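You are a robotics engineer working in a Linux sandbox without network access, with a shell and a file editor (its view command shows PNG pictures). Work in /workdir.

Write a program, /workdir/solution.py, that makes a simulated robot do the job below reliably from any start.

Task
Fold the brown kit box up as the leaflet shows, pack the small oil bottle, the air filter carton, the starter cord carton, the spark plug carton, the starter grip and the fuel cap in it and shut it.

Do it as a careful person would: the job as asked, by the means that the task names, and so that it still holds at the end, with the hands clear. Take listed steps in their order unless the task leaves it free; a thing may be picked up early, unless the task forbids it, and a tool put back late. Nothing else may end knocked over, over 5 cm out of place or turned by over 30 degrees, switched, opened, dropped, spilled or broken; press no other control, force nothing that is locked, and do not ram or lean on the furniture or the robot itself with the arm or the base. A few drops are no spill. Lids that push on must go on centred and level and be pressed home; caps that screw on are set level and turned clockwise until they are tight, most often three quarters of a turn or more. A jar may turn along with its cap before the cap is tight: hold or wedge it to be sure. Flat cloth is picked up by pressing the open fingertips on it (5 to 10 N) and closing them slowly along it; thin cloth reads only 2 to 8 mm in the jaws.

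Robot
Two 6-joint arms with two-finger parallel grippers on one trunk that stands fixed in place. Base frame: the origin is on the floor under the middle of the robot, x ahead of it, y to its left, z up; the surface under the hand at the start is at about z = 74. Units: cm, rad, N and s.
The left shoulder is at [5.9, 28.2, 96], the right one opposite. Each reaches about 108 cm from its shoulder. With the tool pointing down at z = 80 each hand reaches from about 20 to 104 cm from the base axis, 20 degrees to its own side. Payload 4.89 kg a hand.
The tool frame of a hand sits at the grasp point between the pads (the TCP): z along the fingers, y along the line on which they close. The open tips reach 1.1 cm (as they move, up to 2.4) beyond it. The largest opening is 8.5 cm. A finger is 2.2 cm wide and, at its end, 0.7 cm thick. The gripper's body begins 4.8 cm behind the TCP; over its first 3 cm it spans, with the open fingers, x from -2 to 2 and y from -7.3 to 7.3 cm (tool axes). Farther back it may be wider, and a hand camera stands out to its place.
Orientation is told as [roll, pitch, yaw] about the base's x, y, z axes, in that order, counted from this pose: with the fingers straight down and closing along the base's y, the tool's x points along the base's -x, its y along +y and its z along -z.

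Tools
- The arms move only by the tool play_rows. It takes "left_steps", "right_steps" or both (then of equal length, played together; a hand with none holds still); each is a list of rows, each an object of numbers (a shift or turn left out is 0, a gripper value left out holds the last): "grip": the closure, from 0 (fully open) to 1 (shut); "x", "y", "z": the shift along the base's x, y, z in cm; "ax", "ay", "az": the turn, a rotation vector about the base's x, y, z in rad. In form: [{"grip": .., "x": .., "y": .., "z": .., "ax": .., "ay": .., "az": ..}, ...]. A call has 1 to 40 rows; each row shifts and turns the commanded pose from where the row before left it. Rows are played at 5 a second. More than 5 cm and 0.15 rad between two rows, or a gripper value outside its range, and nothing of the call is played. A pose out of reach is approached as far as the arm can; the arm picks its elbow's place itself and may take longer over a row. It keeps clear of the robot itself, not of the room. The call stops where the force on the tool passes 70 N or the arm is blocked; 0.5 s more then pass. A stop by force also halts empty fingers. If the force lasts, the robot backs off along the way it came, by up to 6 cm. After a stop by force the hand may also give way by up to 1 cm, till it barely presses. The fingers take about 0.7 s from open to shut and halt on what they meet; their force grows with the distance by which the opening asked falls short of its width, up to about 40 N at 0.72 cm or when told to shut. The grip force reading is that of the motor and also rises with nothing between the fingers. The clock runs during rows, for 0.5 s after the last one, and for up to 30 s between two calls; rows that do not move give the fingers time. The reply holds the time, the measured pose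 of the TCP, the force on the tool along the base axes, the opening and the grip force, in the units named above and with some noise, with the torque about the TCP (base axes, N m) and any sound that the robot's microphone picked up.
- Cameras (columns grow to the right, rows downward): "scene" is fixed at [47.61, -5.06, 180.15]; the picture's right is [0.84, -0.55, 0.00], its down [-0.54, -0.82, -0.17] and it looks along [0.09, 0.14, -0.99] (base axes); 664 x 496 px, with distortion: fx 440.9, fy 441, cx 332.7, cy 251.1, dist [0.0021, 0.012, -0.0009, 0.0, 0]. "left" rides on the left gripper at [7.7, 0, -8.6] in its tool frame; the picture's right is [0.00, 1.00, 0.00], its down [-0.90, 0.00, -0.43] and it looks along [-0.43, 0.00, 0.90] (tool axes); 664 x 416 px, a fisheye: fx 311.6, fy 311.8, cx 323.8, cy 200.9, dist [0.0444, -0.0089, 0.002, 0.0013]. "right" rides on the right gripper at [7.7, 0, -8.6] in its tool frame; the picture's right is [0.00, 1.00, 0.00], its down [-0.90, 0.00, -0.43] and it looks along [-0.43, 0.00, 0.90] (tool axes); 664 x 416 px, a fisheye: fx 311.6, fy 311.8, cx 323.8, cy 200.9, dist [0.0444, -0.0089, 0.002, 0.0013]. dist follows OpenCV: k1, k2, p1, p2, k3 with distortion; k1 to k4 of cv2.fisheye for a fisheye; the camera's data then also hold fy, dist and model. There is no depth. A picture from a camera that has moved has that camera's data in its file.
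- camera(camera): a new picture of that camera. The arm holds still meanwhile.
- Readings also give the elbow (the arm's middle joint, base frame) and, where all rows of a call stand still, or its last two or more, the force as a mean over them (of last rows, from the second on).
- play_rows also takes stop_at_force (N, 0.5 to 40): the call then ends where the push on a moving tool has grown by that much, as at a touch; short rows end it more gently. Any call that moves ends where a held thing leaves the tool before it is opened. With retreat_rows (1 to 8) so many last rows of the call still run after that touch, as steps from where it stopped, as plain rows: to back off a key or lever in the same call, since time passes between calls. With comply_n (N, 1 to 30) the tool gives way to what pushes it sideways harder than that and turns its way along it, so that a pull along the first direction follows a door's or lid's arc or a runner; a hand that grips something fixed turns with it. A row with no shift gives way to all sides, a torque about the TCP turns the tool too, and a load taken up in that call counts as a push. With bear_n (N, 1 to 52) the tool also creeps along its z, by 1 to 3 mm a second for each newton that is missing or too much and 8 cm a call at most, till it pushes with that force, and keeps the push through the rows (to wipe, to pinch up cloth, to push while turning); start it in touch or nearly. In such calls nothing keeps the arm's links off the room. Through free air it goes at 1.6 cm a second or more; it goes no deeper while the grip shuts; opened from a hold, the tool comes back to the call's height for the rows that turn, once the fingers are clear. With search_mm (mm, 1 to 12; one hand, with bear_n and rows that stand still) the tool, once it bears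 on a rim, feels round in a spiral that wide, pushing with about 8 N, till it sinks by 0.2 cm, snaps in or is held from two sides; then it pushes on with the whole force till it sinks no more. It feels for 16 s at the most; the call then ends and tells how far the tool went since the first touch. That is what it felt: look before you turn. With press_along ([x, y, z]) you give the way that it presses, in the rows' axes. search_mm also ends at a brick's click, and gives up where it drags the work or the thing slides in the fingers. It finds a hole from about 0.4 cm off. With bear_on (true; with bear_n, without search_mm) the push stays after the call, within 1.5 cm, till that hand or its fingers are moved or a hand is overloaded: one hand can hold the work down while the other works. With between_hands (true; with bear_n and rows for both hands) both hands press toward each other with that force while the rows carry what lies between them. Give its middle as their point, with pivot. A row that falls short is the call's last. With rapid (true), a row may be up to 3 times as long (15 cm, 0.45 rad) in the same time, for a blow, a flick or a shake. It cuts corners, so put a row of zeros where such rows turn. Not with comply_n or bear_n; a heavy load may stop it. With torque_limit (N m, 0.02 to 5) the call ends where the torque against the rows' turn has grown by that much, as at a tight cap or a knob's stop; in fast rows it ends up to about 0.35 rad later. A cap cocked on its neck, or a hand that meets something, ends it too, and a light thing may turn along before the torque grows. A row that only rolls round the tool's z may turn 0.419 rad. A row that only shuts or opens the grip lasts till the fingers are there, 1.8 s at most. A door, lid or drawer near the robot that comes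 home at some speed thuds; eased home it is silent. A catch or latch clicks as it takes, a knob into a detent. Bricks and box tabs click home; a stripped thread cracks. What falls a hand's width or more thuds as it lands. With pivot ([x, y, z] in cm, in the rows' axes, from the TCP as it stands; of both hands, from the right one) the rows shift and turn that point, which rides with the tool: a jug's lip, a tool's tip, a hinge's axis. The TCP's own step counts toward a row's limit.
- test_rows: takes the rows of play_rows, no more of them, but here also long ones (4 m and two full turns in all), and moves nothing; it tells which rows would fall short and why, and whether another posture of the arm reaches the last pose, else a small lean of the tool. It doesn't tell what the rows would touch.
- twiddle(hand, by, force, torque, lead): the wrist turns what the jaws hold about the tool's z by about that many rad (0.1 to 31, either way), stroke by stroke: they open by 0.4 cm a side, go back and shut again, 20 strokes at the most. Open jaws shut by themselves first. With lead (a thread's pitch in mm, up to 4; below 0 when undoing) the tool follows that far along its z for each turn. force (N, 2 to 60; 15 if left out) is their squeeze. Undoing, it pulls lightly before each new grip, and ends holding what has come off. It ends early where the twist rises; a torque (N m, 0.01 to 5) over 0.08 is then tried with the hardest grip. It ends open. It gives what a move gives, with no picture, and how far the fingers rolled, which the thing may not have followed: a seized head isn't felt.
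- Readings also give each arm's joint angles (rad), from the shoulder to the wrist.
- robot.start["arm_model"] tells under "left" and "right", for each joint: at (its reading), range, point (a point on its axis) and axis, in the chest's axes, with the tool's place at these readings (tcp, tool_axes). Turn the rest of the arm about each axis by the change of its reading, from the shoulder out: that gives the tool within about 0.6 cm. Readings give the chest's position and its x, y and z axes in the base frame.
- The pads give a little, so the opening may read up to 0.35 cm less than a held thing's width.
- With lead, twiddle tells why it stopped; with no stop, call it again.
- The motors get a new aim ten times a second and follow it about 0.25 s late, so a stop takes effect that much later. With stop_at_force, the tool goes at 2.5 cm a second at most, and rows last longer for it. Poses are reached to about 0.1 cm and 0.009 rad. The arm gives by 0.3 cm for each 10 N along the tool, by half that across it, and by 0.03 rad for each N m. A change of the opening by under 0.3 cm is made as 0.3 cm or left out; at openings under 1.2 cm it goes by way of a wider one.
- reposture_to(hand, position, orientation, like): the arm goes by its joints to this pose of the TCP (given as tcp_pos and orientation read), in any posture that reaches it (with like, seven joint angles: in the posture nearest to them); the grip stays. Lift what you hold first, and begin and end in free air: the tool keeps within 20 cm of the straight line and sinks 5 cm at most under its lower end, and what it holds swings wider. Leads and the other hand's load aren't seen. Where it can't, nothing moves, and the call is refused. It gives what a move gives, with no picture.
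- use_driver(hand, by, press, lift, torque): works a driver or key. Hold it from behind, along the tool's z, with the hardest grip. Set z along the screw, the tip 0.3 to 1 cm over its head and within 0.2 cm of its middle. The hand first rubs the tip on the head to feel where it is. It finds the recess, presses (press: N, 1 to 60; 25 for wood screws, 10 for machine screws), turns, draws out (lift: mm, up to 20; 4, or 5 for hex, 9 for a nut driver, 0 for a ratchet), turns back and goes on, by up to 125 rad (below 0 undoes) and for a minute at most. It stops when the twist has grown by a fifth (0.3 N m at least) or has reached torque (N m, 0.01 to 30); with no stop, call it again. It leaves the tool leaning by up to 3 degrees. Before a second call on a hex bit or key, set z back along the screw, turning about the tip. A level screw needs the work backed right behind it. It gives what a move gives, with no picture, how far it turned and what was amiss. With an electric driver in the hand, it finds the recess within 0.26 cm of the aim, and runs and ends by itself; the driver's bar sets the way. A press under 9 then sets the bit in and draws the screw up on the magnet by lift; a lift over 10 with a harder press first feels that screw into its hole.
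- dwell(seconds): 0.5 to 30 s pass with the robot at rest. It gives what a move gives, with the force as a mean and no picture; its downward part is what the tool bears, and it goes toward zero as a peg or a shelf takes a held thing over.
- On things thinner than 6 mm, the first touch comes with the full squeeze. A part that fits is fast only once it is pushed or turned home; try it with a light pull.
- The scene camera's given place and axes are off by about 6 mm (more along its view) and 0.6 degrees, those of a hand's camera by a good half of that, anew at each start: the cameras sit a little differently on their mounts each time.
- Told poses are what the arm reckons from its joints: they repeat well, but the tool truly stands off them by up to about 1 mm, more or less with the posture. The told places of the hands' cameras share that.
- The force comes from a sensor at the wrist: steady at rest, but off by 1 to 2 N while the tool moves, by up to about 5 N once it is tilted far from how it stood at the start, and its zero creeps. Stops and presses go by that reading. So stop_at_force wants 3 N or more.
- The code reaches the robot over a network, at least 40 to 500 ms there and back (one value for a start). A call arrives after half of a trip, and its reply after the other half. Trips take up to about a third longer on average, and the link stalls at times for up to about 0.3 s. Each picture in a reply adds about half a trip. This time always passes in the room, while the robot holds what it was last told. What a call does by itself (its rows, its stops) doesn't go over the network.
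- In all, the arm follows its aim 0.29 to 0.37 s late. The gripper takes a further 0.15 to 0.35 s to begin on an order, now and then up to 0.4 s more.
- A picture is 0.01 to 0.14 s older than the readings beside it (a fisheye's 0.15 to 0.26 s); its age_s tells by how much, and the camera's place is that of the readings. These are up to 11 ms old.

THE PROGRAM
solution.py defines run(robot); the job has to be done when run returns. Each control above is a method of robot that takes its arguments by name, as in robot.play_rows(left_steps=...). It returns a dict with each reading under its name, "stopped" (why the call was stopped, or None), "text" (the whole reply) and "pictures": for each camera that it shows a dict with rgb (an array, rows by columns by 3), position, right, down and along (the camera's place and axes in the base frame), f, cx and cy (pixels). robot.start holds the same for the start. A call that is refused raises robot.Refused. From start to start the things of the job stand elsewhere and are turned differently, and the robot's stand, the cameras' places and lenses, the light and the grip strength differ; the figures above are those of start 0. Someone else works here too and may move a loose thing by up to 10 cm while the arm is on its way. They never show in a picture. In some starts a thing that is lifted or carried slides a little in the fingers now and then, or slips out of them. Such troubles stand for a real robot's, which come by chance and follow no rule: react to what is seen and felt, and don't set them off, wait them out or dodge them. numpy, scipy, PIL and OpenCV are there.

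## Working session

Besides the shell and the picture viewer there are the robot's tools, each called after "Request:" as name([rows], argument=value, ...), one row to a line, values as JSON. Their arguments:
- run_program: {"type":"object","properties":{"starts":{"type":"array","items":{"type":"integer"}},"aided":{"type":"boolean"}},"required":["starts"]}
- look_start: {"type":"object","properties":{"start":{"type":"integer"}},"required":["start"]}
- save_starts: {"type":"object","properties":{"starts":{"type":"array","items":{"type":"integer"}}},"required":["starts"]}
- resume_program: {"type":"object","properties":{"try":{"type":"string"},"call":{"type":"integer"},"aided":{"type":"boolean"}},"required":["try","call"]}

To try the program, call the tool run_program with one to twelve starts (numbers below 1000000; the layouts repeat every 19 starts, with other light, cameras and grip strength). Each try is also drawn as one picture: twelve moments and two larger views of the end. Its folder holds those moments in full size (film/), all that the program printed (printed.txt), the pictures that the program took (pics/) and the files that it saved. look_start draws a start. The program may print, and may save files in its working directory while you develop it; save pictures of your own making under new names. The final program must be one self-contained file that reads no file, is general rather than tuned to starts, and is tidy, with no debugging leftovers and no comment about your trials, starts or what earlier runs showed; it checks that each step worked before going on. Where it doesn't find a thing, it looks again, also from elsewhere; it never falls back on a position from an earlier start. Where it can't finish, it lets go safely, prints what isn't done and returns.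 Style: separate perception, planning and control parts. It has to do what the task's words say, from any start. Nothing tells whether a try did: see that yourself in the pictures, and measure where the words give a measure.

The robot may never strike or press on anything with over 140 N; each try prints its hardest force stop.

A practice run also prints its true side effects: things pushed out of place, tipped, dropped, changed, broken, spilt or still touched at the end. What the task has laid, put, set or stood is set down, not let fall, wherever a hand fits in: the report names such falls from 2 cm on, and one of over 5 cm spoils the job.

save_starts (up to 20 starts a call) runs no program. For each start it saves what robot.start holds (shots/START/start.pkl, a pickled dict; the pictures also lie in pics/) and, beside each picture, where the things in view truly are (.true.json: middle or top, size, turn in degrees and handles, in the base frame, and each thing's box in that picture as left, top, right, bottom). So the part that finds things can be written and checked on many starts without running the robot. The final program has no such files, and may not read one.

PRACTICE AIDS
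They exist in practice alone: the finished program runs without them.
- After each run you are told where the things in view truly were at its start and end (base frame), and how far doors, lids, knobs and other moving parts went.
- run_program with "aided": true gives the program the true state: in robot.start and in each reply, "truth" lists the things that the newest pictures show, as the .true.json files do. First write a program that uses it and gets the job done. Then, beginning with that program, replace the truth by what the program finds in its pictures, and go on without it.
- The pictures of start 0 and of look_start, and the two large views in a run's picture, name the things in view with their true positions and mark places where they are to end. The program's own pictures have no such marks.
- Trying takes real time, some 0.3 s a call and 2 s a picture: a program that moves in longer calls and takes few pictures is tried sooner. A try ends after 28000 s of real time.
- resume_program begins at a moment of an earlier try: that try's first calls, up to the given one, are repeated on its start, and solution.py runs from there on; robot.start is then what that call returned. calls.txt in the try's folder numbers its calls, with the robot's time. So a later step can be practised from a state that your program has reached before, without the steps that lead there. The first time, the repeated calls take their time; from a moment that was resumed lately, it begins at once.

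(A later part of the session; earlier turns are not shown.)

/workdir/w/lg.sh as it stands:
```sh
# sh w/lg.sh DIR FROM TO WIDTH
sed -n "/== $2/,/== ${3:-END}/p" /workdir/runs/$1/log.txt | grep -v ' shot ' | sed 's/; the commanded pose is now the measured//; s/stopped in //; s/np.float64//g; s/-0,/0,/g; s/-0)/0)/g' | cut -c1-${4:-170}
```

```bash
cd /workdir; sh w/lg.sh 063_start77 fold_sides fold_ears 150; sh w/lg.sh 063_start76 square_blank gather 150;  sh w/lg.sh 063_start75 pack shut 130 | sed -n '/^#183/,/>> inhand/p' | grep -vE 'g8.5/0 *$'
```

```text
== fold_sides call 28 t 58 err(0.1,0.0,0.0) 
#29  63s L(0.0,-2.5,3.2) F(-2,-4,0) g0.0/22 
#30  64s L(0.0,-2.5,2.3) F(4,-1,35) g0.0/22 box=(57.9, 7.8, 74.1, -179.0, 0)
>> hold 1.6 [-5.3 -2.7 34.5]
#31  67s R(-0.0,19.5,28.1) F(0,-1,0) g8.5/0 
>> sharpen True err(0.1,-0.0,0.1) [0.92]
#33  69s R(0.0,6.7,11.6) F(0,0,0) g8.5/0 
#34  72s R(12.2,1.5,1.7) F(2,-1,-1) g7.1/1 
#35  74s R(11.9,1.5,1.6) F(14,0,1) g7.3/7 box=(58.0, 7.8, 74.1, -179.0, 0)
#36  76s R(11.9,1.5,2.1) F(2,0,-1) g7.0/1 !! row 3 (right hand): the held thing left the tool  rs=5 box=(58.2, 7.9, 74.1, -178.0, 0)
#37  78s L(-0.3,-2.6,2.3) F(0,-4,36) g0.0/22 R(9.6,1.5,5.5) F(0,-1,-1) g7.0/0 rs=0
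#38  80s R(13.1,1.5,4.0) F(0,-1,0) g7.0/0 
#39  82s R(12.1,1.5,1.7) F(0,-1,-1) g7.0/0 
#40  84s R(11.7,1.6,1.6) F(15,-2,0) g7.3/8 
#41  86s R(11.7,1.6,2.2) F(2,0,-1) g7.0/1 !! row 3 (right hand): the held thing left the tool  rs=6 box=(58.4, 7.9, 74.1, -178.0, 0)
#42  88s L(-0.4,-2.6,2.3) F(-4,-5,36) g0.0/22 R(9.3,1.6,5.5) F(0,-1,-1) g7.0/0 rs=2 box=(58.5, 7.9, 74.1, -178.0, 0)
#43  90s R(12.9,1.6,4.1) F(-1,0,-1) g7.0/0 
#44  92s R(12.2,1.5,2.0) F(0,-1,0) g7.0/0 
#45  94s R(11.4,1.5,1.8) F(15,0,0) g7.3/8 
#46  97s R(9.1,1.5,5.9) F(9,1,5) g7.2/6 rs=58
#47  98s R(12.2,1.5,4.4) F(-1,-1,-1) g7.0/0 rs=26
#48  107s R(7.6,3.1,4.0) F(0,-1,0) g0.0/22 
#49  110s R(12.9,3.1,10.9) F(0,0,0) g0.0/23 
#50  111s R(0.1,6.7,11.6) F(-1,-1,0) g0.0/23 
#51  112s R(0.1,6.7,11.6) F(0,-1,0) g0.0/22 
#52  115s R(-12.2,1.5,2.1) F(-3,-1,4) g7.1/3 
#53  117s R(-11.1,1.5,2.1) F(-4,-1,4) g7.1/3 
#54  120s R(-8.9,1.5,5.7) F(0,0,-1) g7.0/0 
#55  122s R(-12.4,1.5,4.5) F(0,0,0) g7.0/0 
#56  124s R(-12.8,1.6,1.9) F(-16,0,0) g7.3/8 ls=1 box=(58.4, 7.9, 74.1, -178.0, 0)
#57  126s R(-12.8,1.6,1.9) F(-13,1,0) g7.2/7 
#58  129s R(-10.7,1.6,5.9) F(-10,2,4) g7.2/6 ls=54
#59  131s R(-13.7,1.5,4.1) F(0,-1,0) g7.0/0 ls=24
#60  139s R(-7.7,3.0,4.5) F(-4,0,8) g0.0/23 ls=155 lbe=-60 lfe=-60 box=(58.3, 7.8, 74.1, -179.0, 0)
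#61  142s R(-12.8,3.0,11.1) F(0,0,0) g0.0/23 ls=88 lbe=-29 lfe=-29
#62  144s R(0.1,6.8,11.7) F(-1,-1,0) g0.0/24 
#63  146s R(0.1,15.5,28.0) F(0,-1,-2) g8.5/0 
>> open a side wall [1]
#65  148s R(-0.1,6.7,11.6) F(0,-1,0) g8.5/0 
#66  151s R(12.1,1.5,1.8) F(1,-1,0) g7.0/0 
#67  154s R(10.8,1.5,1.9) F(14,3,6) g7.3/9 rs=30 box=(58.3, 7.9, 74.1, -179.0, 0)
#68  157s R(8.4,1.5,5.6) F(3,0,-3) g7.1/0 rs=71
#69  158s R(11.7,1.5,4.3) F(-1,-1,0) g7.0/0 rs=33
#70  167s R(7.6,3.0,4.6) F(4,-1,14) g0.0/21 rs=147 rbe=-28 rfe=-28
#71  170s R(12.9,3.0,11.0) F(0,-1,-1) g0.0/20 rs=84 rbe=-12 rfe=-12
#72  171s R(0.1,6.7,11.7) F(0,-1,-1) g0.0/21 
#73  174s R(0.1,15.5,28.0) F(0,-1,-1) g8.5/0 
>> open a side wall []
== fold_ears call 74 t 174 err(0.5,0.1,0.1) rfe=-12 rbe=-12 rs=84 lfe=-29 ls=88 lbe=-29
== square_blank call 34 t 75 err(0.0,-0.0,0.4) 
#35  80s L(0.1,-9.0,1.5) F(-1,-1,12) g8.6/0 R(0.1,23.0,1.5) F(2,0,10) g8.6/1 
#36  86s L(-0.8,-12.0,1.3) F(-1,0,9) g8.7/4 R(21.1,11.2,1.3) F(-3,3,8) g8.7/2 box=(63.9, 5.6, 74.1, -165.0, 0)
#37  88s L(-0.9,-12.1,8.5) F(0,0,-1) g8.5/0 R(21.2,11.0,8.6) F(0,0,0) g8.5/0 !! row 3 (right hand): the held thing left the tool  box=(63.8, 5.6, 74.2
#38  92s L(-1.0,-12.1,28.1) F(0,0,-1) g8.5/0 R(15.8,10.8,28.1) F(-1,0,0) g8.5/0 
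>> sharpen False err(1.2,-1.4,-15.0) [0.08]
>> sharpen True err(-0.1,-0.0,-0.1) [0.98]
>> slide 1.2 0.5290385893980836
#41  98s L(0.1,-9.0,1.5) F(2,-1,12) g8.6/0 R(0.1,23.0,1.5) F(0,0,12) g8.6/1 lf=1 llw=1 box=(63.8, 5.6, 74.1, -165.0, 0)
#42  102s L(-1.7,-10.1,1.4) F(3,1,10) g8.6/3 R(13.3,18.0,1.2) F(-5,2,8) g8.7/3 box=(62.2, 6.4, 74.1, -176.0, 0)
#43  104s L(-1.6,-10.2,8.5) F(-1,-1,-2) g8.5/0 R(13.5,17.9,8.5) F(-1,0,0) g8.5/0 !! row 3 (left hand): the held thing left the tool o box=(62.2, 6.4, 
#44  108s L(-1.0,-10.1,28.1) F(0,0,0) g8.5/0 R(6.3,17.4,28.1) F(0,0,0) g8.5/0 
>> sharpen True err(-0.0,-0.1,-0.5) [0.96]
>> slide 1.890221280715562 0.4261220340782559
#47  114s L(0.2,-9.0,1.5) F(1,-1,12) g8.6/0 R(0.1,23.0,1.4) F(-1,0,11) g8.6/1 box=(62.2, 6.4, 74.1, -176.0, 0)
#48  116s L(-0.8,-9.2,1.4) F(5,0,11) g8.7/4 R(2.7,22.4,1.4) F(-6,1,11) g8.6/3 box=(62.2, 6.6, 74.1, -180.0, 0)
#49  117s L(-0.9,-9.4,8.7) F(-1,-1,0) g8.5/0 R(3.0,22.4,8.6) F(-1,0,0) g8.5/0 !! row 3 (right hand): the held thing left the tool  box=(62.2, 6.6, 74.
#50  121s L(-0.5,-9.2,28.0) F(1,0,-1) g8.5/0 R(1.2,19.3,28.0) F(-1,0,1) g8.5/0 
>> sharpen True err(-0.0,-0.1,0.0) [0.99]
== gather call 52 t 121 err(-0.0,-0.1,0.0) lf=1 llw=1
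#183  484s R(-17.5,19.2,12.5) F(1,0,1) g2.3/0 !! row 13 (right hand): the held thing left the toolheard: thud 
#184  485s R(-17.5,19.2,22.0) F(1,0,0) g2.3/0 
>> sharpen True err(-0.1,-0.0,0.0) [0.99]
>> find starter grip NONE (array([-17.62,  22.13,   0.9 ]), -1, 0)
#199  515s R(-18.3,33.6,5.7) F(2,-1,2) g0.0/22 
#200  517s R(-18.1,23.6,5.6) F(1,-1,2) g0.0/22 
#201  519s R(-18.1,23.6,4.3) F(1,-1,3) g0.0/22 !! row 8 (right hand): the force on the tool changed by as much as was asked; the c
#202  524s R(-18.2,33.6,3.9) F(2,-1,2) g0.0/22 
#203  526s R(-18.2,33.6,24.0) F(2,0,1) g0.0/23 
>> sharpen True err(-0.1,0.0,-0.0) [0.97]
#218  555s R(-18.1,33.7,5.7) F(2,-1,2) g0.0/22 
#219  557s R(-17.9,24.6,5.7) F(2,-1,2) g0.0/21 
#220  559s R(-17.9,24.6,4.3) F(1,-1,3) g0.0/18 !! row 7 (right hand): the force on the tool changed by as much as was asked; the c
#221  563s R(-18.1,33.7,4.0) F(2,-1,2) g0.0/21 
#222  566s R(-18.1,33.7,24.0) F(2,-1,2) g0.0/21 
>> sharpen True err(-0.0,0.0,-0.0) [0.97]
#237  594s R(-17.8,33.9,5.7) F(2,0,2) g0.0/20 
#238  596s R(-17.8,27.0,5.6) F(2,-1,2) g0.0/20 
#239  598s R(-17.8,27.0,4.3) F(1,-1,3) g0.0/18 !! row 7 (right hand): the force on the tool changed by as much as was asked; the c
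#240  602s R(-17.9,34.0,3.9) F(2,-1,2) g0.0/21 
#241  604s R(-17.8,34.0,24.0) F(2,-1,1) g0.0/21 
>> sharpen True err(-0.1,0.0,-0.1) [0.97]
#256  633s R(-17.7,33.2,5.6) F(2,0,2) g0.0/22 
#257  635s R(-17.6,28.2,5.6) F(2,-1,2) g0.0/23 
#258  637s R(-17.6,28.2,4.3) F(2,0,4) g0.0/22 !! row 7 (right hand): the force on the tool changed by as much as was asked; the co
#259  640s R(-17.6,33.2,4.0) F(2,-1,2) g0.0/23 
#260  642s R(-17.6,33.1,24.0) F(2,-1,2) g0.0/23 
>> sharpen True err(-0.0,-0.0,-0.1) [0.97]
>> find starter grip#0 -0.2,0.0,-1/0.90 (array([-18.13,  29.08,   0.9 ]), 6, 0)
>> find starter grip#0 -0.2,-0.0,-1/0.90 (array([-18.13,  29.08,   0.9 ]), 6, 0)
#280  678s R(-18.0,29.1,5.2) F(1,0,1) g4.7/0 
#281  679s R(-18.0,29.1,2.9) F(1,0,1) g4.7/0 
#282  682s R(-18.0,29.1,2.9) F(1,0,1) g3.0/27 
#283  688s R(6.0,-3.0,12.5) F(0,0,0) g3.0/26 
>> inhand starter grip [-0.11 -0.08  2.03] planned 0.0 tilt 0
```

```bash
cd /workdir; ls; wc -l src/*; cat w/final.sh; grep -n "drag\|meets_box" src/*.py
```

```text
final_v1.py
pics
runs
shots
solution.py
src
src_052
src_055
src_060
src_063
start0
w
  139 src/a_head.py
  268 src/b_see.py
  240 src/b_see2.py
  488 src/c_plan.py
  102 src/d_control.py
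  109 src/dev.py
  575 src/e_job.py
 1921 total
cd /workdir; cat src/a_head.py src/b_*.py src/c_plan.py src/d_control.py src/e_*.py | grep -v '^ *\(DBG\|INHAND\)(' > solution.py
python - <<'P'
import ast,collections
s=open('/workdir/solution.py').read(); t=ast.parse(s); used=collections.Counter(); defs=[]
for n in ast.walk(t):
    if isinstance(n,ast.Name):
        if isinstance(n.ctx,ast.Load): used[n.id]+=1
        else: defs.append(n.id)
    elif isinstance(n,ast.Attribute):
        if isinstance(n.ctx,ast.Load): used[n.attr]+=1
        else: defs.append(n.attr)
    elif isinstance(n,(ast.FunctionDef,ast.ClassDef)): defs.append(n.name)
    elif isinstance(n,ast.alias): defs.append((n.asname or n.name))
print('unused',sorted({d for d in defs if not used[d]}))
for f in ast.walk(t):
    if isinstance(f,ast.FunctionDef):
        L={n.id for n in ast.walk(f) if isinstance(n,ast.Name) and isinstance(n.ctx,ast.Load)}
        S={n.id for n in ast.walk(f) if isinstance(n,ast.Name) and isinstance(n.ctx,ast.Store)}|{a.arg for a in f.args.args}
        if S-L-{'_','self'}: print('local',f.name,S-L-{'_','self'})
print(len(s.splitlines()),'lines, widest',max(map(len,s.splitlines())), sum(len(l)>140 for l in s.splitlines()),'over 140')
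P
src/c_plan.py:174:def meets_box(matrix, gap, frame):
src/c_plan.py:183:def plan_drag(found, frame):
src/c_plan.py:186:        return not meets_box(plan_grasp(found.moved(pull), frame).pose, found.shape.width + GRASP_PLAY, frame)
src/c_plan.py:191:    clear = (matrix for matrix in leant if not any(meets_box(shifted(matrix, step * way), 0.0, frame) for step in range(length)))
src/e_job.py:250:        return self.bench.lid_raised and not grasp.floor and meets_box(grasp.pose, grasp.shape.width + GRASP_PLAY, self.bench.frame)
src/e_job.py:261:                self._drag_out(part)
src/e_job.py:276:    def _drag_out(self, part):
src/e_job.py:279:        hand, on_top, pull = plan_drag(bench.parts[part], bench.frame)
```

```bash
cd /workdir; cat src/a_head.py src/c_plan.py
```

```text
"""Fold the brown kit box, pack the six parts in it and shut it.

Lengths are in cm, forces in N, angles in degrees unless a name says otherwise.
The box frame has u across the box (toward the robot), v from the front wall
toward the lid and w up from the table.
"""
import re
from contextlib import suppress
from dataclasses import dataclass, replace
from typing import Optional

import cv2
import numpy as np
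from scipy import ndimage
from scipy.optimize import least_squares
from scipy.spatial.transform import Rotation

# ----------------------------------------------------------------------------
# Geometry
# ----------------------------------------------------------------------------

HANDS = ('left', 'right')
U, V, W = np.eye(3)
TABLE_Z = 74.0
TOOL_DOWN = np.diag([-1.0, 1.0, -1.0])
MAX_GAP = 8.5
FINGER_WIDTH, FINGER_THICK = 2.2, 0.7

CARD = 0.3
HALF_WIDTH, HALF_DEPTH, WALL = 10.65, 8.15, 5.1
EAR_V = 7.85
WALL_TOP, INNER_WALL = 0.7, 4.95
LID_V, LID_HALF, LID = HALF_DEPTH + WALL, 10.2, 15.3
FLAP_V, FLAP, WING = LID_V + LID, 4.2, 4.2


class Trouble(Exception):
    """A step did not work out."""


class Slip(Trouble):
    """What was carried has left the fingers."""


def sind(angle):
    return np.sin(np.radians(angle))


def cosd(angle):
    return np.cos(np.radians(angle))


def heading(angle):
    return np.array([cosd(angle), sind(angle), 0.0])


def bearing(vector):
    return np.degrees(np.arctan2(vector[1], vector[0]))


def turn(axis, angle):
    return Rotation.from_rotvec(np.asarray(axis, float) * np.radians(angle)).as_matrix()


def wrap(angle, period=360.0):
    return (angle + period / 2) % period - period / 2


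def pose(position, rotation):
    matrix = np.eye(4)
    matrix[:3, :3], matrix[:3, 3] = rotation, position
    return matrix


def shifted(matrix, shift):
    return pose(matrix[:3, 3] + shift, matrix[:3, :3])


def difference(first, second):
    """The shift and the rotation vector (rad) from one pose to another."""
    return np.r_[second[:3, 3] - first[:3, 3], Rotation.from_matrix(second[:3, :3] @ first[:3, :3].T).as_rotvec()]


def between(first, second, part):
    step = difference(first, second) * part
    return pose(first[:3, 3] + step[:3], Rotation.from_rotvec(step[3:]).as_matrix() @ first[:3, :3])


def tip_reach(gap):
    """How far the fingertips stand beyond the TCP at this opening."""
    return np.sqrt(5.75 ** 2 - (gap / 2 - 0.55) ** 2) - 3.3


@dataclass(frozen=True)
class BoxFrame:
    """Where the box lies. `heading` is the direction from its front wall to its lid."""
    x: float
    y: float
    heading: float

    @property
    def side(self):
        """+1 with the lid on the robot's right, -1 (a mirrored frame) with it on its left."""
        return 1.0 if sind(self.heading) < 0 else -1.0

    @property
    def axes(self):
        v = heading(self.heading)
        return np.column_stack([self.side * np.cross(v, W), v, W])

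    @property
    def front_hand(self):
        return 'left' if self.side > 0 else 'right'

    @property
    def lid_hand(self):
        return 'right' if self.side > 0 else 'left'

    def points(self, local):
        return np.asarray(local, float) @ self.axes.T + [self.x, self.y, TABLE_Z]

    def local(self, points):
        return (np.asarray(points, float) - [self.x, self.y, TABLE_Z]) @ self.axes

    def tool_pose(self, local):
        return pose(self.points(local[:3, 3]), self.axes @ local[:3, :3] * [1, self.side, 1])

    def local_pose(self, matrix):
        return pose(self.local(matrix[:3, 3]), self.axes.T @ matrix[:3, :3] * [1, self.side, 1])


@dataclass(frozen=True)
class Way:
    """A waypoint: the tool's pose, the speed to it (cm/s), a new opening, and a rest there (s)."""
    pose: np.ndarray
    speed: float = 22.0
    gap: Optional[float] = None
    rest: float = 0.0



# ----------------------------------------------------------------------------
# Planning: poses of the hand
# ----------------------------------------------------------------------------

def hand_down(camera, lean=0.0, toward=0.0):
    """Fingers down and the camera at the heading `camera`, then leant toward another heading."""
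    x = heading(camera)
    upright = np.column_stack([x, np.cross(-W, x), -W])
    return turn(np.cross(W, heading(toward)), lean) @ upright


def half_span(rotation, direction, gap=0.0):
    """How far the fingertips spread from their middle in a direction."""
    x, y, _ = np.abs(direction @ rotation)
    return x * FINGER_WIDTH / 2 + y * (gap / 2 + FINGER_THICK)


def tips_at(point, rotation, gap=0.0):
    """The pose that has the fingertips' middle over a point and their lowest corner at its height."""
    middle = np.asarray(point, float) + W * half_span(rotation, W, gap)
    return pose(middle - rotation[:, 2] * tip_reach(gap), rotation)


def above(matrix, height):
    """The same pose with the TCP at this height."""
    return shifted(matrix, W * (height - matrix[2, 3]))


def wrist_turn(start, end):
    """The poses on the way to `end`; the wrist's stop bars any turn in which the camera passes the robot's forward direction."""
    first, last = (bearing(matrix[:, 0]) % 360 for matrix in (start, end))
    if abs(last - first) < 170:
        return [end]
    return [pose((start[:3, 3] + end[:3, 3]) / 2, hand_down((first + last) / 2)), end]


def outward(hand):
    """The sign of y on a hand's own side."""
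    return 1 if hand == 'left' else -1


SURVEYS = (  # rounds of the left hand's stations: x, y, z and the camera's heading
    ((70, 22, 110, 270), (60, 24, 112, 180), (70, 32, 110, 90)),
    ((52, 40, 108, 180), (82, 38, 108, 180), (66, 42, 108, 100)),
    ((72, 18, 116, 200), (50, 30, 110, 250), (84, 26, 108, 130)))
FRONT_LOOK = pose((0.0, -9.0, 28.0), hand_down(-90))
LID_LOOK = pose((0.0, 19.5, 28.0), hand_down(90))


def survey_pose(hand, station):
    x, y, z, camera = station
    return pose((x, y * outward(hand), z), hand_down(camera * outward(hand)))


def parking_pose(hand, frame):
    return pose((frame.x + 2, 42 * outward(hand), TABLE_Z + 24), hand_down(135 * outward(hand)))


# ----------------------------------------------------------------------------
# Planning: room to work (base frame)
# ----------------------------------------------------------------------------

BLANK_MIDDLE = 7.0 * V
SLIDE_SPOTS = [(0.0, -9.0, 0.0), (0.0, 23.0, 0.0)]
FINGER_SPOTS = [(su * u, v, 0.0) for su in (1, -1) for u, v in ((17.6, 0.0), (17.6, 4.0), (16.3, 25.5), (2.0, -24.0), (2.0, 35.0))]


def working_frame(frame, table_edge):
    """The nearest place at which the blank lies square to the robot, in reach and clear of the leaflet.

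    Its near wing juts over the table's edge there, which would else be in the way of the finger that lifts it.
    """
    middle = np.clip(frame.points(BLANK_MIDDLE)[1] * frame.side, -7.0, 1.0)
    return BoxFrame(table_edge + 13.0, (middle + BLANK_MIDDLE[1]) * frame.side, -90.0 * frame.side)


def well_placed(frame, goal):
    (front, _, _), (lid, across, _) = travel(frame, goal).reshape(2, 3)
    return abs(front) < 1.4 and -0.9 < lid < 1.2 and abs(across) < 2.0


def frames_between(start, goal, count, share=1.0):
    """The blank's places on a share of its way, as it slides and turns about its middle."""
    frames = []
    for part in np.linspace(0, share, count + 1)[1:]:
        angle = start.heading + part * wrap(goal.heading - start.heading)
        middle = (1 - part) * start.points(BLANK_MIDDLE) + part * goal.points(BLANK_MIDDLE)
        frames.append(BoxFrame(*(middle - BLANK_MIDDLE[1] * heading(angle))[:2], angle))
    return frames


def travel(start, end):
    """How far the two spots by which the blank is slid move from one of its places to another."""
    return (end.points(SLIDE_SPOTS) - start.points(SLIDE_SPOTS)).ravel()


def working_area(start, goal):
    """The polygon that the blank sweeps and the fingers need round it."""
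    points = [frame.points(BLANK.points) for frame in [start] + frames_between(start, goal, 4)] + [goal.points(FINGER_SPOTS)]
    return cv2.convexHull(np.vstack(points)[:, :2].astype(np.float32))


def footprint(found):
    """The corners and the sides' middles of the oblong that a part covers."""
    along, across = found.shape.length / 2, found.shape.width / 2
    corners = block(-along, along, -across, across) @ turn(W, found.heading)[:2, :2].T + found.xy
    return np.vstack([corners, (corners + np.roll(corners, 1, 0)) / 2])


def clearance(area, found):
    """How far a part lies outside a polygon."""
    return min(-cv2.pointPolygonTest(area, tuple(map(float, point)), True) for point in footprint(found))


def free_spot(area, table_edge, found, others):
    """The nearest place for a part, on its own side, that is clear of the working area and the other parts."""
    spots = [replace(found, x=table_edge + x, y=y * np.sign(found.y)) for x in range(7, 31) for y in range(20, 53)]
    spots.sort(key=lambda spot: np.linalg.norm(spot.xy - found.xy))
    for room, spacing in ((4.5, 9.5), (3.0, 8.0)):
        for spot in spots:
            if all(np.linalg.norm(spot.xy - other.xy) > spacing for other in others) and clearance(area, spot) > room:
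                return spot
    raise Trouble('no free spot was found for a part')


# ----------------------------------------------------------------------------
# Planning: taking and placing the parts (base frame)
# ----------------------------------------------------------------------------

SLOTS = {  # u, v and the direction of the part's length
    'oil bottle': (-4.6, 3.0, 0), 'air filter carton': (6.05, 2.6, 0), 'starter cord carton': (-5.95, -2.85, 90),
    'spark plug carton': (1.65, -2.15, 90), 'starter grip': (6.05, -3.05, 90), 'fuel cap': (-1.95, -2.3, 0)}
NUDGES = (0 * U, -0.45 * U, 0.45 * U, -0.5 * V, 0.5 * V)
GRASP_LEVEL, GRASP_PLAY = 0.5, 1.6
UPRIGHT_REACH = 89.0


@dataclass(frozen=True)
class Grasp:
    """How a hand takes a part: the tool's pose, and how far the part's middle lies from it toward the camera."""
    hand: str
    shape: Shape
    pose: np.ndarray
    offset: float
    floor: float

    @property
    def upright(self):
        return self.pose[2, 2] < -0.9999

    @property
    def hover(self):
        return shifted(self.pose, -10.0 * self.pose[:3, 2])


def leaning(hand, xy):
    """How far, and toward which heading, a hand has to lean to reach a place on the table."""
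    back = np.array([6.0, 42.0 * outward(hand)]) - xy
    return np.interp(np.linalg.norm(back) - UPRIGHT_REACH, [0, 8, 11, 14.5, 16.5], [0, 20, 30, 45, 58]), bearing(back)


def plan_grasp(found, frame):
    """With the nearer hand, across the part's width, the camera turned away from the leaflet."""
    shape, hand, floor = found.shape, 'left' if found.y > frame.y else 'right', floor_under(found, frame)
    liked = 150 * outward(hand)
    camera = liked if shape.round else liked + wrap(found.heading - liked, 180)
    point = np.r_[found.xy, TABLE_Z + floor + GRASP_LEVEL] + shape.grasp * heading(found.heading)
    rotation = hand_down(camera, *leaning(hand, point[:2]))
    return Grasp(hand, shape, tips_at(point, rotation, shape.width), -shape.grasp * cosd(found.heading - camera), floor)


def meets_box(matrix, gap, frame):
    """Whether a hand that comes down to a pose beside the open box would touch its walls or its raised lid."""
    hull = np.array([(x * side, y * end, z) for side in (1, -1) for end in (1, -1)
                     for x, y, z in ((1.1, gap / 2 + 0.7, 2.0), (1.1, gap / 2 + 2.2, -2.0), (2.0, 7.3, -4.8), (4.0, 2.5, -6.5))]
                    + [(10.0, 2.5, -6.5), (10.0, -2.5, -6.5)])
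    u, v, w = frame.local(hull @ matrix[:3, :3].T + matrix[:3, 3]).T
    return bool(np.any((abs(u) < 11.3) & (v > -9.0) & (v < 26.5) & (w < np.maximum(5.8, 0.7 * v - 0.6))))


def plan_drag(found, frame):
    """A hand with its shut fingers on a part that the box hems in, leant clear of the box, and the pull that frees the part."""
    def is_free(pull):
        return not meets_box(plan_grasp(found.moved(pull), frame).pose, found.shape.width + GRASP_PLAY, frame)

    length, hand = next((length, hand) for length in range(60) for hand in HANDS if is_free(length * outward(hand) * V))
    way, top = outward(hand) * V, np.r_[found.xy, TABLE_Z + found.shape.height]
    leant = [tips_at(top, hand_down(angle * outward(hand), 40, angle * outward(hand))) for angle in (90, 75, 60, 45)]
    clear = (matrix for matrix in leant if not any(meets_box(shifted(matrix, step * way), 0.0, frame) for step in range(length)))
    return hand, next(clear, leant[0]), (length + 3.0) * way


def plan_hook(hand, found):
    """The shut fingers behind a part that is too far out, and the pull that brings it within an upright hand's reach."""
    _, back = leaning(hand, found.xy)
    depth = ((found.xy - footprint(found)) @ heading(back)[:2]).max()
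    point = np.r_[found.xy, TABLE_Z + GRASP_LEVEL] - (depth + 1.4) * heading(back)
    pull = next(length for length in range(30) if not leaning(hand, found.xy + length * heading(back)[:2])[0]) + 1.5
    return tips_at(point, hand_down(back - 90 * outward(hand), leaning(hand, point[:2])[0], back)), pull * heading(back)


def slot_place(part, shape, frame):
    u, v, direction = SLOTS[part]
    return Found(shape, *frame.points([u, v, 0.0])[:2], frame.heading + 90 + direction)


def slot_pose(part, grasp, frame):
    """The tool's pose with the part on the box's floor at its own place."""
    u, v, direction = SLOTS[part]
    camera = direction * (1 if grasp.hand == frame.lid_hand else -1)
    point = np.array([u, v, CARD + GRASP_LEVEL]) - grasp.offset * heading(camera)
    return frame.tool_pose(tips_at(point, hand_down(camera), grasp.shape.width))


def floor_under(found, frame):
    """The height of what a part lies on: card within the box's bottom, else the table."""
    u, v, _ = frame.local(np.r_[found.xy, TABLE_Z])
    return CARD if abs(u) < HALF_WIDTH and abs(v) < HALF_DEPTH else 0.0


def is_inside(found, frame):
    """Whether a part lies in the tray and leaves room for the lid's wings and flap."""
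    u, v, _ = frame.local(np.c_[footprint(found), np.zeros(8)]).T
    return abs(u).max() < 9.7 and v.min() > -7.0 and v.max() < HALF_DEPTH


def is_at_slot(part, found, frame):
    """Whether a part in the tray also leaves the other parts their places."""
    slot = slot_place(part, found.shape, frame)
    askew = 0.0 if found.shape.round else wrap(found.heading - slot.heading, 180)
    return is_inside(found, frame) and np.linalg.norm(found.xy - slot.xy) < 1.2 and abs(askew) < 15


def route(start, end, height, table_edge):
    """Poses from one place to over another at a height over the table, keeping in front of the leaflet."""
    start, end = above(start, max(start[2, 3], TABLE_Z + height)), above(end, TABLE_Z + height)
    if np.linalg.norm(start[:2, 3] - end[:2, 3]) < 8:
        return [start, end]
    leave, arrive = (shifted(matrix, U * min(0.0, table_edge + 28 - matrix[0, 3])) for matrix in (start, end))
    return [start, leave, *wrist_turn(leave, arrive), end]


def route_to_tray(start, end, frame, table_edge):
    """Poses from a part's place to over the tray. They stay over the table and pass the raised lid on its far side."""
    u, v, _ = frame.local(start[:3, 3])
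    if v < HALF_DEPTH:
        return route(start, end, 11.0, table_edge)
    lane, height = -17.5, 12.5
    leave = pose(frame.points([lane, v if u < lane else min(v, 35.0), height]), start[:3, :3])
    arrive = pose(frame.points([lane, HALF_DEPTH, height]), end[:3, :3])
    return [above(start, TABLE_Z + height), leave, *wrist_turn(leave, arrive), above(end, TABLE_Z + height)]


def over_lid(poses, frame):
    """A route in short stages, lifted where it passes the raised lid."""
    stages = poses[:1]
    for start, end in zip(poses, poses[1:]):
        count = int(np.linalg.norm(difference(start, end)[:3]) / 4.0) + 1
        stages += [between(start, end, (k + 1) / count) for k in range(count)]

    def lowest(matrix):
        u, v, _ = frame.local(matrix[:3, 3])
        return TABLE_Z + 21.5 - 1.5 * np.hypot(max(abs(u) - 15.5, 0), max(abs(v - 22.0) - 9.0, 0))

    return [above(matrix, max(matrix[2, 3], lowest(matrix))) for matrix in stages]


# ----------------------------------------------------------------------------
# Planning: the folds (box frame)
# ----------------------------------------------------------------------------

RUB_GAP, RUB_PRESS = 7.0, 0.55


@dataclass(frozen=True)
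class Panel:
    """A panel that hinges at `crease` (on the table) and lies along `out` while it is flat.

    One with a second crease across it would buckle there, so the push on its edge has to `ease` off as it rises.
    """
    crease: np.ndarray
    out: np.ndarray
    length: float
    camera: float
    ease: float = 0.0

    def finger(self, rotation, distance, height):
        """Shut fingers with their leading face this far out from the crease."""
        return tips_at(self.crease + self.out * (distance + half_span(rotation, self.out)) + W * height, rotation)

    def pad(self, distance, level):
        """Open jaws across the panel, the outer finger's pad this far out and this high, the other clear of the card."""
        rotation = hand_down(self.camera, 4.0, bearing(self.out))
        return tips_at(self.crease + self.out * (distance - RUB_GAP / 2) + W * level, rotation, RUB_GAP)

    def approach(self, height, level):
        """Comes down to the table beside the flat panel and closes in on its edge."""
        beside, touching = self.pad(self.length + 0.9, level), self.pad(self.length - 0.2, level)
        return [Way(above(beside, height), gap=RUB_GAP, rest=0.2), Way(above(beside, 4)), Way(beside, 10), Way(touching, 4)]

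    def rub_up(self, start, end):
        """The arc from `start` along which the pad, pressed toward the crease, takes the edge up by friction."""
        radius, ways = self.length - RUB_PRESS, []
        for angle in range(8, end + 1, 8):
            eased = radius + np.interp(angle, [8, 24, 44, 60], [0, self.ease, self.ease, self.ease / 2])
            shift = eased * (self.out * cosd(angle) + W * sind(angle)) - radius * self.out
            ways.append(Way(shifted(start, shift), 2.0 if angle < 45 else 3.5))
        return ways

    def let_back(self, arc):
        """Follows the edge back down the arc and leaves it."""
        return [Way(way.pose, 10) for way in arc[-2:5:-2]] + [Way(shifted(arc[4].pose, self.out * 0.3 + W * 0.3), 10),
                                                              Way(shifted(arc[2].pose, self.out * 1.8 + W * 0.6), 10)]

    def push_at(self, rotation, angle, press=0.0, overlap=1.1):
        """The pose that holds the panel at an angle, with the fingers reaching below its edge."""
        reach = self.length if angle <= 90 else self.length - overlap
        distance = reach * cosd(angle) + CARD / 2 * sind(angle) - press
        height = CARD / 2 * (1 - cosd(angle)) + reach * sind(angle) - (overlap if angle <= 90 else 0)
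        return self.finger(rotation, distance, max(height, 0.0))

    def push_over(self, now, rotation, end, hold, back):
        """Takes a panel that stands a little open on to the angle `end`, holds it there to set the crease and eases it back."""
        start = self.push_at(rotation, 16, -1.0)
        ways = [Way(above(now, 8)), Way(above(start, 8), gap=0.0), Way(start, 10)]
        ways += [Way(self.push_at(rotation, angle, np.interp(angle, [29, 75], [0.35, 0.0])), 7)
                 for angle in np.linspace(16, end, int((end - 16) / 11) + 2)]
        ways += [Way(ways[-1].pose, rest=hold)] + [Way(self.push_at(rotation, angle), 10) for angle in np.linspace(end, back, 5)[1:]]
        return ways + [Way(above(ways[-1].pose, 11))]


def side_panel(su, v):
    return Panel(np.array([su * HALF_WIDTH, v, 0.0]), su * U, WALL, 90)


def wing_panel(su, v):
    return Panel(np.array([su * LID_HALF, v, 0.0]), su * U, WING, 90)


INNER_PANEL = Panel(-LID_V * V, -V, WALL_TOP + INNER_WALL, 0, ease=0.3)
FLAP_PANEL = Panel(FLAP_V * V, V, FLAP, 0)


def plan_press(point, rotation, press, gap=0.0, level=CARD):
    """Bears down on the card with the fingertips."""
    touch = tips_at(np.r_[point, level], rotation, gap)
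    return [Way(above(touch, 11), gap=gap), Way(shifted(touch, W * 0.6)), Way(shifted(touch, -W * press), 5)]


def plan_ear(su, sv, pinch=1.7):
    """Sweeps an ear round with one finger and pinches it toward its side, so that it sets square.

    The sweep begins low and far out: a push higher up tips the side wall in, and the ear then catches on the card below it.
    """
    rotation, gap = hand_down(90 * sv), 5.0

    def jaws(across, along, width, height=2.8):
        return tips_at([su * (HALF_WIDTH + across), sv * (EAR_V + along), height], rotation, width)

    def sweeping(angle):
        radius, height = np.interp(angle, [45, 80], [3.8, 3.0]), np.interp(angle, [45, 80], [1.2, 2.8])
        return jaws(0.2 + gap / 2 + FINGER_THICK * cosd(angle) - radius * sind(angle), radius * cosd(angle) + FINGER_WIDTH / 2, gap, height)

    start = shifted(sweeping(0), su * U * 2.5)
    ways = [Way(above(start, 10), gap=0.0, rest=0.4), Way(shifted(start, W * 0.3)), Way(shifted(start, W * 0.3), gap=gap, rest=0.6)]
    ways += [Way(sweeping(angle), 6) for angle in (0, 22, 45, 62, 78, 90)]
    ways += [Way(jaws(-0.3, -0.1, gap), 7), Way(jaws(-1.6, -0.4, gap), 7, rest=0.4)]
    ways += [Way(jaws(-1.0, -1.3, 3.2), 5, gap=3.2), Way(jaws(0.35 - pinch / 2, -2.3, pinch), 3, gap=pinch, rest=2.0)]
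    return ways + [Way(above(ways[-1].pose, 10), 12)]


def slope(angle):
    """The direction of a front panel that stands at this angle to its flat place."""
    return -V * cosd(angle) + W * sind(angle)


def wall_top(angle):
    return np.array([0.0, -HALF_DEPTH, CARD / 2]) + WALL * slope(angle)


def forking(wall, bend, depth=2.2, gap=CARD):
    """The jaws round the inner wall, their tips `depth` from the front wall's top."""
    tips = wall_top(wall) + depth * slope(wall + bend)
    rotation = hand_down(0, 90 - wall - bend, -90)
    return pose(tips - rotation[:, 2] * tip_reach(gap), rotation)


def plan_fork():
    """Takes the curled-up inner wall between the fingers."""
    return [Way(above(forking(0, 48, 8, 3), 11), gap=3.0), Way(forking(0, 48, 8, 3), rest=0.4), Way(forking(0, 48, 2.35, 3), 10),
            Way(forking(0, 48, 2.2, 1.5), gap=1.5, rest=0.6), Way(forking(0, 48), gap=0.0, rest=0.8)]


def plan_front_crease():
    """Stands the front wall up by the inner wall to set its crease, eases it back and lets go."""
    ways = [Way(forking(wall, bend), 6) for wall, bend in ((10, 45), (20, 40), (35, 35), (50, 27), (65, 20), (80, 12), (88, 8))]
    ways += [Way(ways[-1].pose, rest=3.0), Way(forking(70, 20), 8), Way(forking(52, 28), 8, rest=0.4)]
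    return ways + [Way(forking(52, 28, 2.2, 4.5), gap=4.5, rest=0.6), Way(forking(52, 28, 7.5, 4.5), 12)]


def rolling(wall, bend, lean, gap, radius):
    """The inner finger's tip on the inner wall, which is bent from the front wall by `bend`."""
    rotation = hand_down(0, lean, -90)
    along, normal = slope(wall + bend), slope(wall + bend - 90)
    contact = wall_top(wall) + WALL_TOP * slope(wall + min(bend, 90)) + (radius - WALL_TOP) * along + CARD / 2 * normal
    inward = -rotation[:, 1]
    corner = gap / 2 + (FINGER_THICK if inward @ normal < 0 else 0)
    return pose(contact - inward * corner - rotation[:, 2] * tip_reach(gap), rotation)


def plan_roll():
    """Rolls the inner wall over the ears with one finger, the other backing the front wall, and squeezes the two walls."""
    start = shifted(rolling(45, 32, 15, 4.5, 4.1), -V * 2.2)
    ways = [Way(above(start, 14.5), gap=4.5), Way(start, rest=0.4)]
    ways += [Way(rolling(wall, bend, lean, 4.5, radius), 6) for wall, bend, lean, radius in (
        (50, 35, 15, 4.1), (62, 42, 15, 4.1), (77, 48, 18, 4.1), (89, 54, 20, 4.1), (90, 67, 20, 4.1),
        (90, 80, 20, 4.1), (90, 93, 20, 4.1), (90, 108, 15, 4.2), (90, 124, 8, 4.4))]
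    ways += [Way(ways[-1].pose, rest=0.4), Way(rolling(90, 143, 0, 3.8, 5.2), 4, gap=3.8)]
    return ways + [Way(rolling(90, 156, 0, 2.9, 5.2), 3, gap=2.9, rest=0.6), Way(squeezing(3.5), 2, gap=3.5, rest=0.4)]


def squeezing(gap):
    """The jaws across the front wall and the foot of the inner wall."""
    return tips_at((0.0, -HALF_DEPTH - CARD + gap / 2, CARD + 0.3), hand_down(0), gap)


def rising(angle):
    """The direction of a back panel that is turned by this angle from its flat place."""
    return V * cosd(angle) + W * sind(angle)


def lid_hinge(wall):
    return np.array([0.0, HALF_DEPTH, CARD / 2]) + WALL * rising(wall)


def pinching(wall, lid, flap, depth=2.0, gap=CARD):
    """The jaws round the flap, their tips `depth` from its crease."""
    tips = lid_hinge(wall) + LID * rising(wall + lid) + depth * rising(wall + lid + flap)
    rotation = hand_down(0, 90 - wall - lid - flap, 90)
    return pose(tips - rotation[:, 2] * tip_reach(gap), rotation)


def plan_pinch():
    """Takes the creased flap between the fingers."""
    start = pinching(0, 0, 57, 8, 2.4)
    return [Way(above(start, 12), gap=2.4), Way(start, rest=0.4), Way(pinching(0, 0, 57, 2.0, 2.4), 8, rest=0.4),
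            Way(pinching(0, 0, 57), gap=0.0, rest=0.8)]


def plan_back_crease():
    """Stands the back wall up by the flap to set its crease, eases it back and lets go."""
    ways = [Way(pinching(wall, np.interp(wall, [25, 60], [0, 7]), np.interp(wall, [0, 90], [57, 16])), 8)
            for wall in (8, 16, 24, 32, 40, 48, 56, 64, 72, 80, 87)]
    ways += [Way(ways[-1].pose, rest=2.4)] + [Way(pinching(wall, 8, flap), 12) for wall, flap in ((75, 30), (62, 40), (50, 48))]
    return ways + [Way(ways[-1].pose, rest=0.4), Way(pinching(50, 8, 48, 2.0, 4), gap=4.0, rest=0.6), Way(pinching(50, 8, 48, 7, 4), 12)]


def closing(wall, lid, radius, lean, gap=8.3):
    """The front one of the open fingertips on the lid's outer face, `radius` from its hinge."""
    normal, rotation = rising(wall + lid - 90), hand_down(0, lean, 90)
    contact = lid_hinge(wall) + radius * rising(wall + lid) + CARD / 2 * normal
    corner = gap / 2 + (FINGER_THICK if rotation[:, 1] @ normal < 0 else 0)
    return pose(contact - rotation[:, 1] * corner - rotation[:, 2] * tip_reach(gap), rotation)


def straddling(lid, gap=8.3):
    """One fingertip on the lid and the other behind the back wall."""
    lean = np.interp(lid, [50, 64, 90], [45, 38, 18])
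    return closing(90, lid, (gap * cosd(lean) - 0.15) / sind(lid), lean, gap)


def plan_lid_push():
    """Reaches under the raised lid from behind, pushes the back wall upright and the lid most of the way down."""
    start = closing(22, 0, 14, 50, 5.0)
    ways = [Way(pose((0, 33, 24), hand_down(45)), gap=5.0), Way(shifted(start, V * 7 + W * 5)), Way(shifted(start, V * 3)), Way(start, 10)]
    ways += [Way(closing(36, 0, 12.5, 50, 5.0), 10), Way(closing(50, 3, 12, 50), 10, gap=8.3)]
    ways += [Way(closing(*stage), 10) for stage in ((62, 4, 12, 48), (76, 5, 12, 45), (90, 5, 12, 45),
                                                    (90, 15, 11.5, 45), (90, 25, 10, 45), (90, 36, 8.5, 45))]
    return ways + [Way(straddling(lid), 5) for lid in (50, 56, 62)]


def tucking(lid, flap, overlap):
    """The side of the shut fingers on the flap's edge, their tips `overlap` beyond it."""
    rotation = hand_down(0, 22, -90)
    edge = lid_hinge(90) + LID * rising(90 + lid) + FLAP * rising(90 + lid + flap) + CARD / 2 * rising(lid + flap)
    return pose(edge + rotation[:, 1] * FINGER_THICK + rotation[:, 2] * (overlap - tip_reach(0)), rotation)
```

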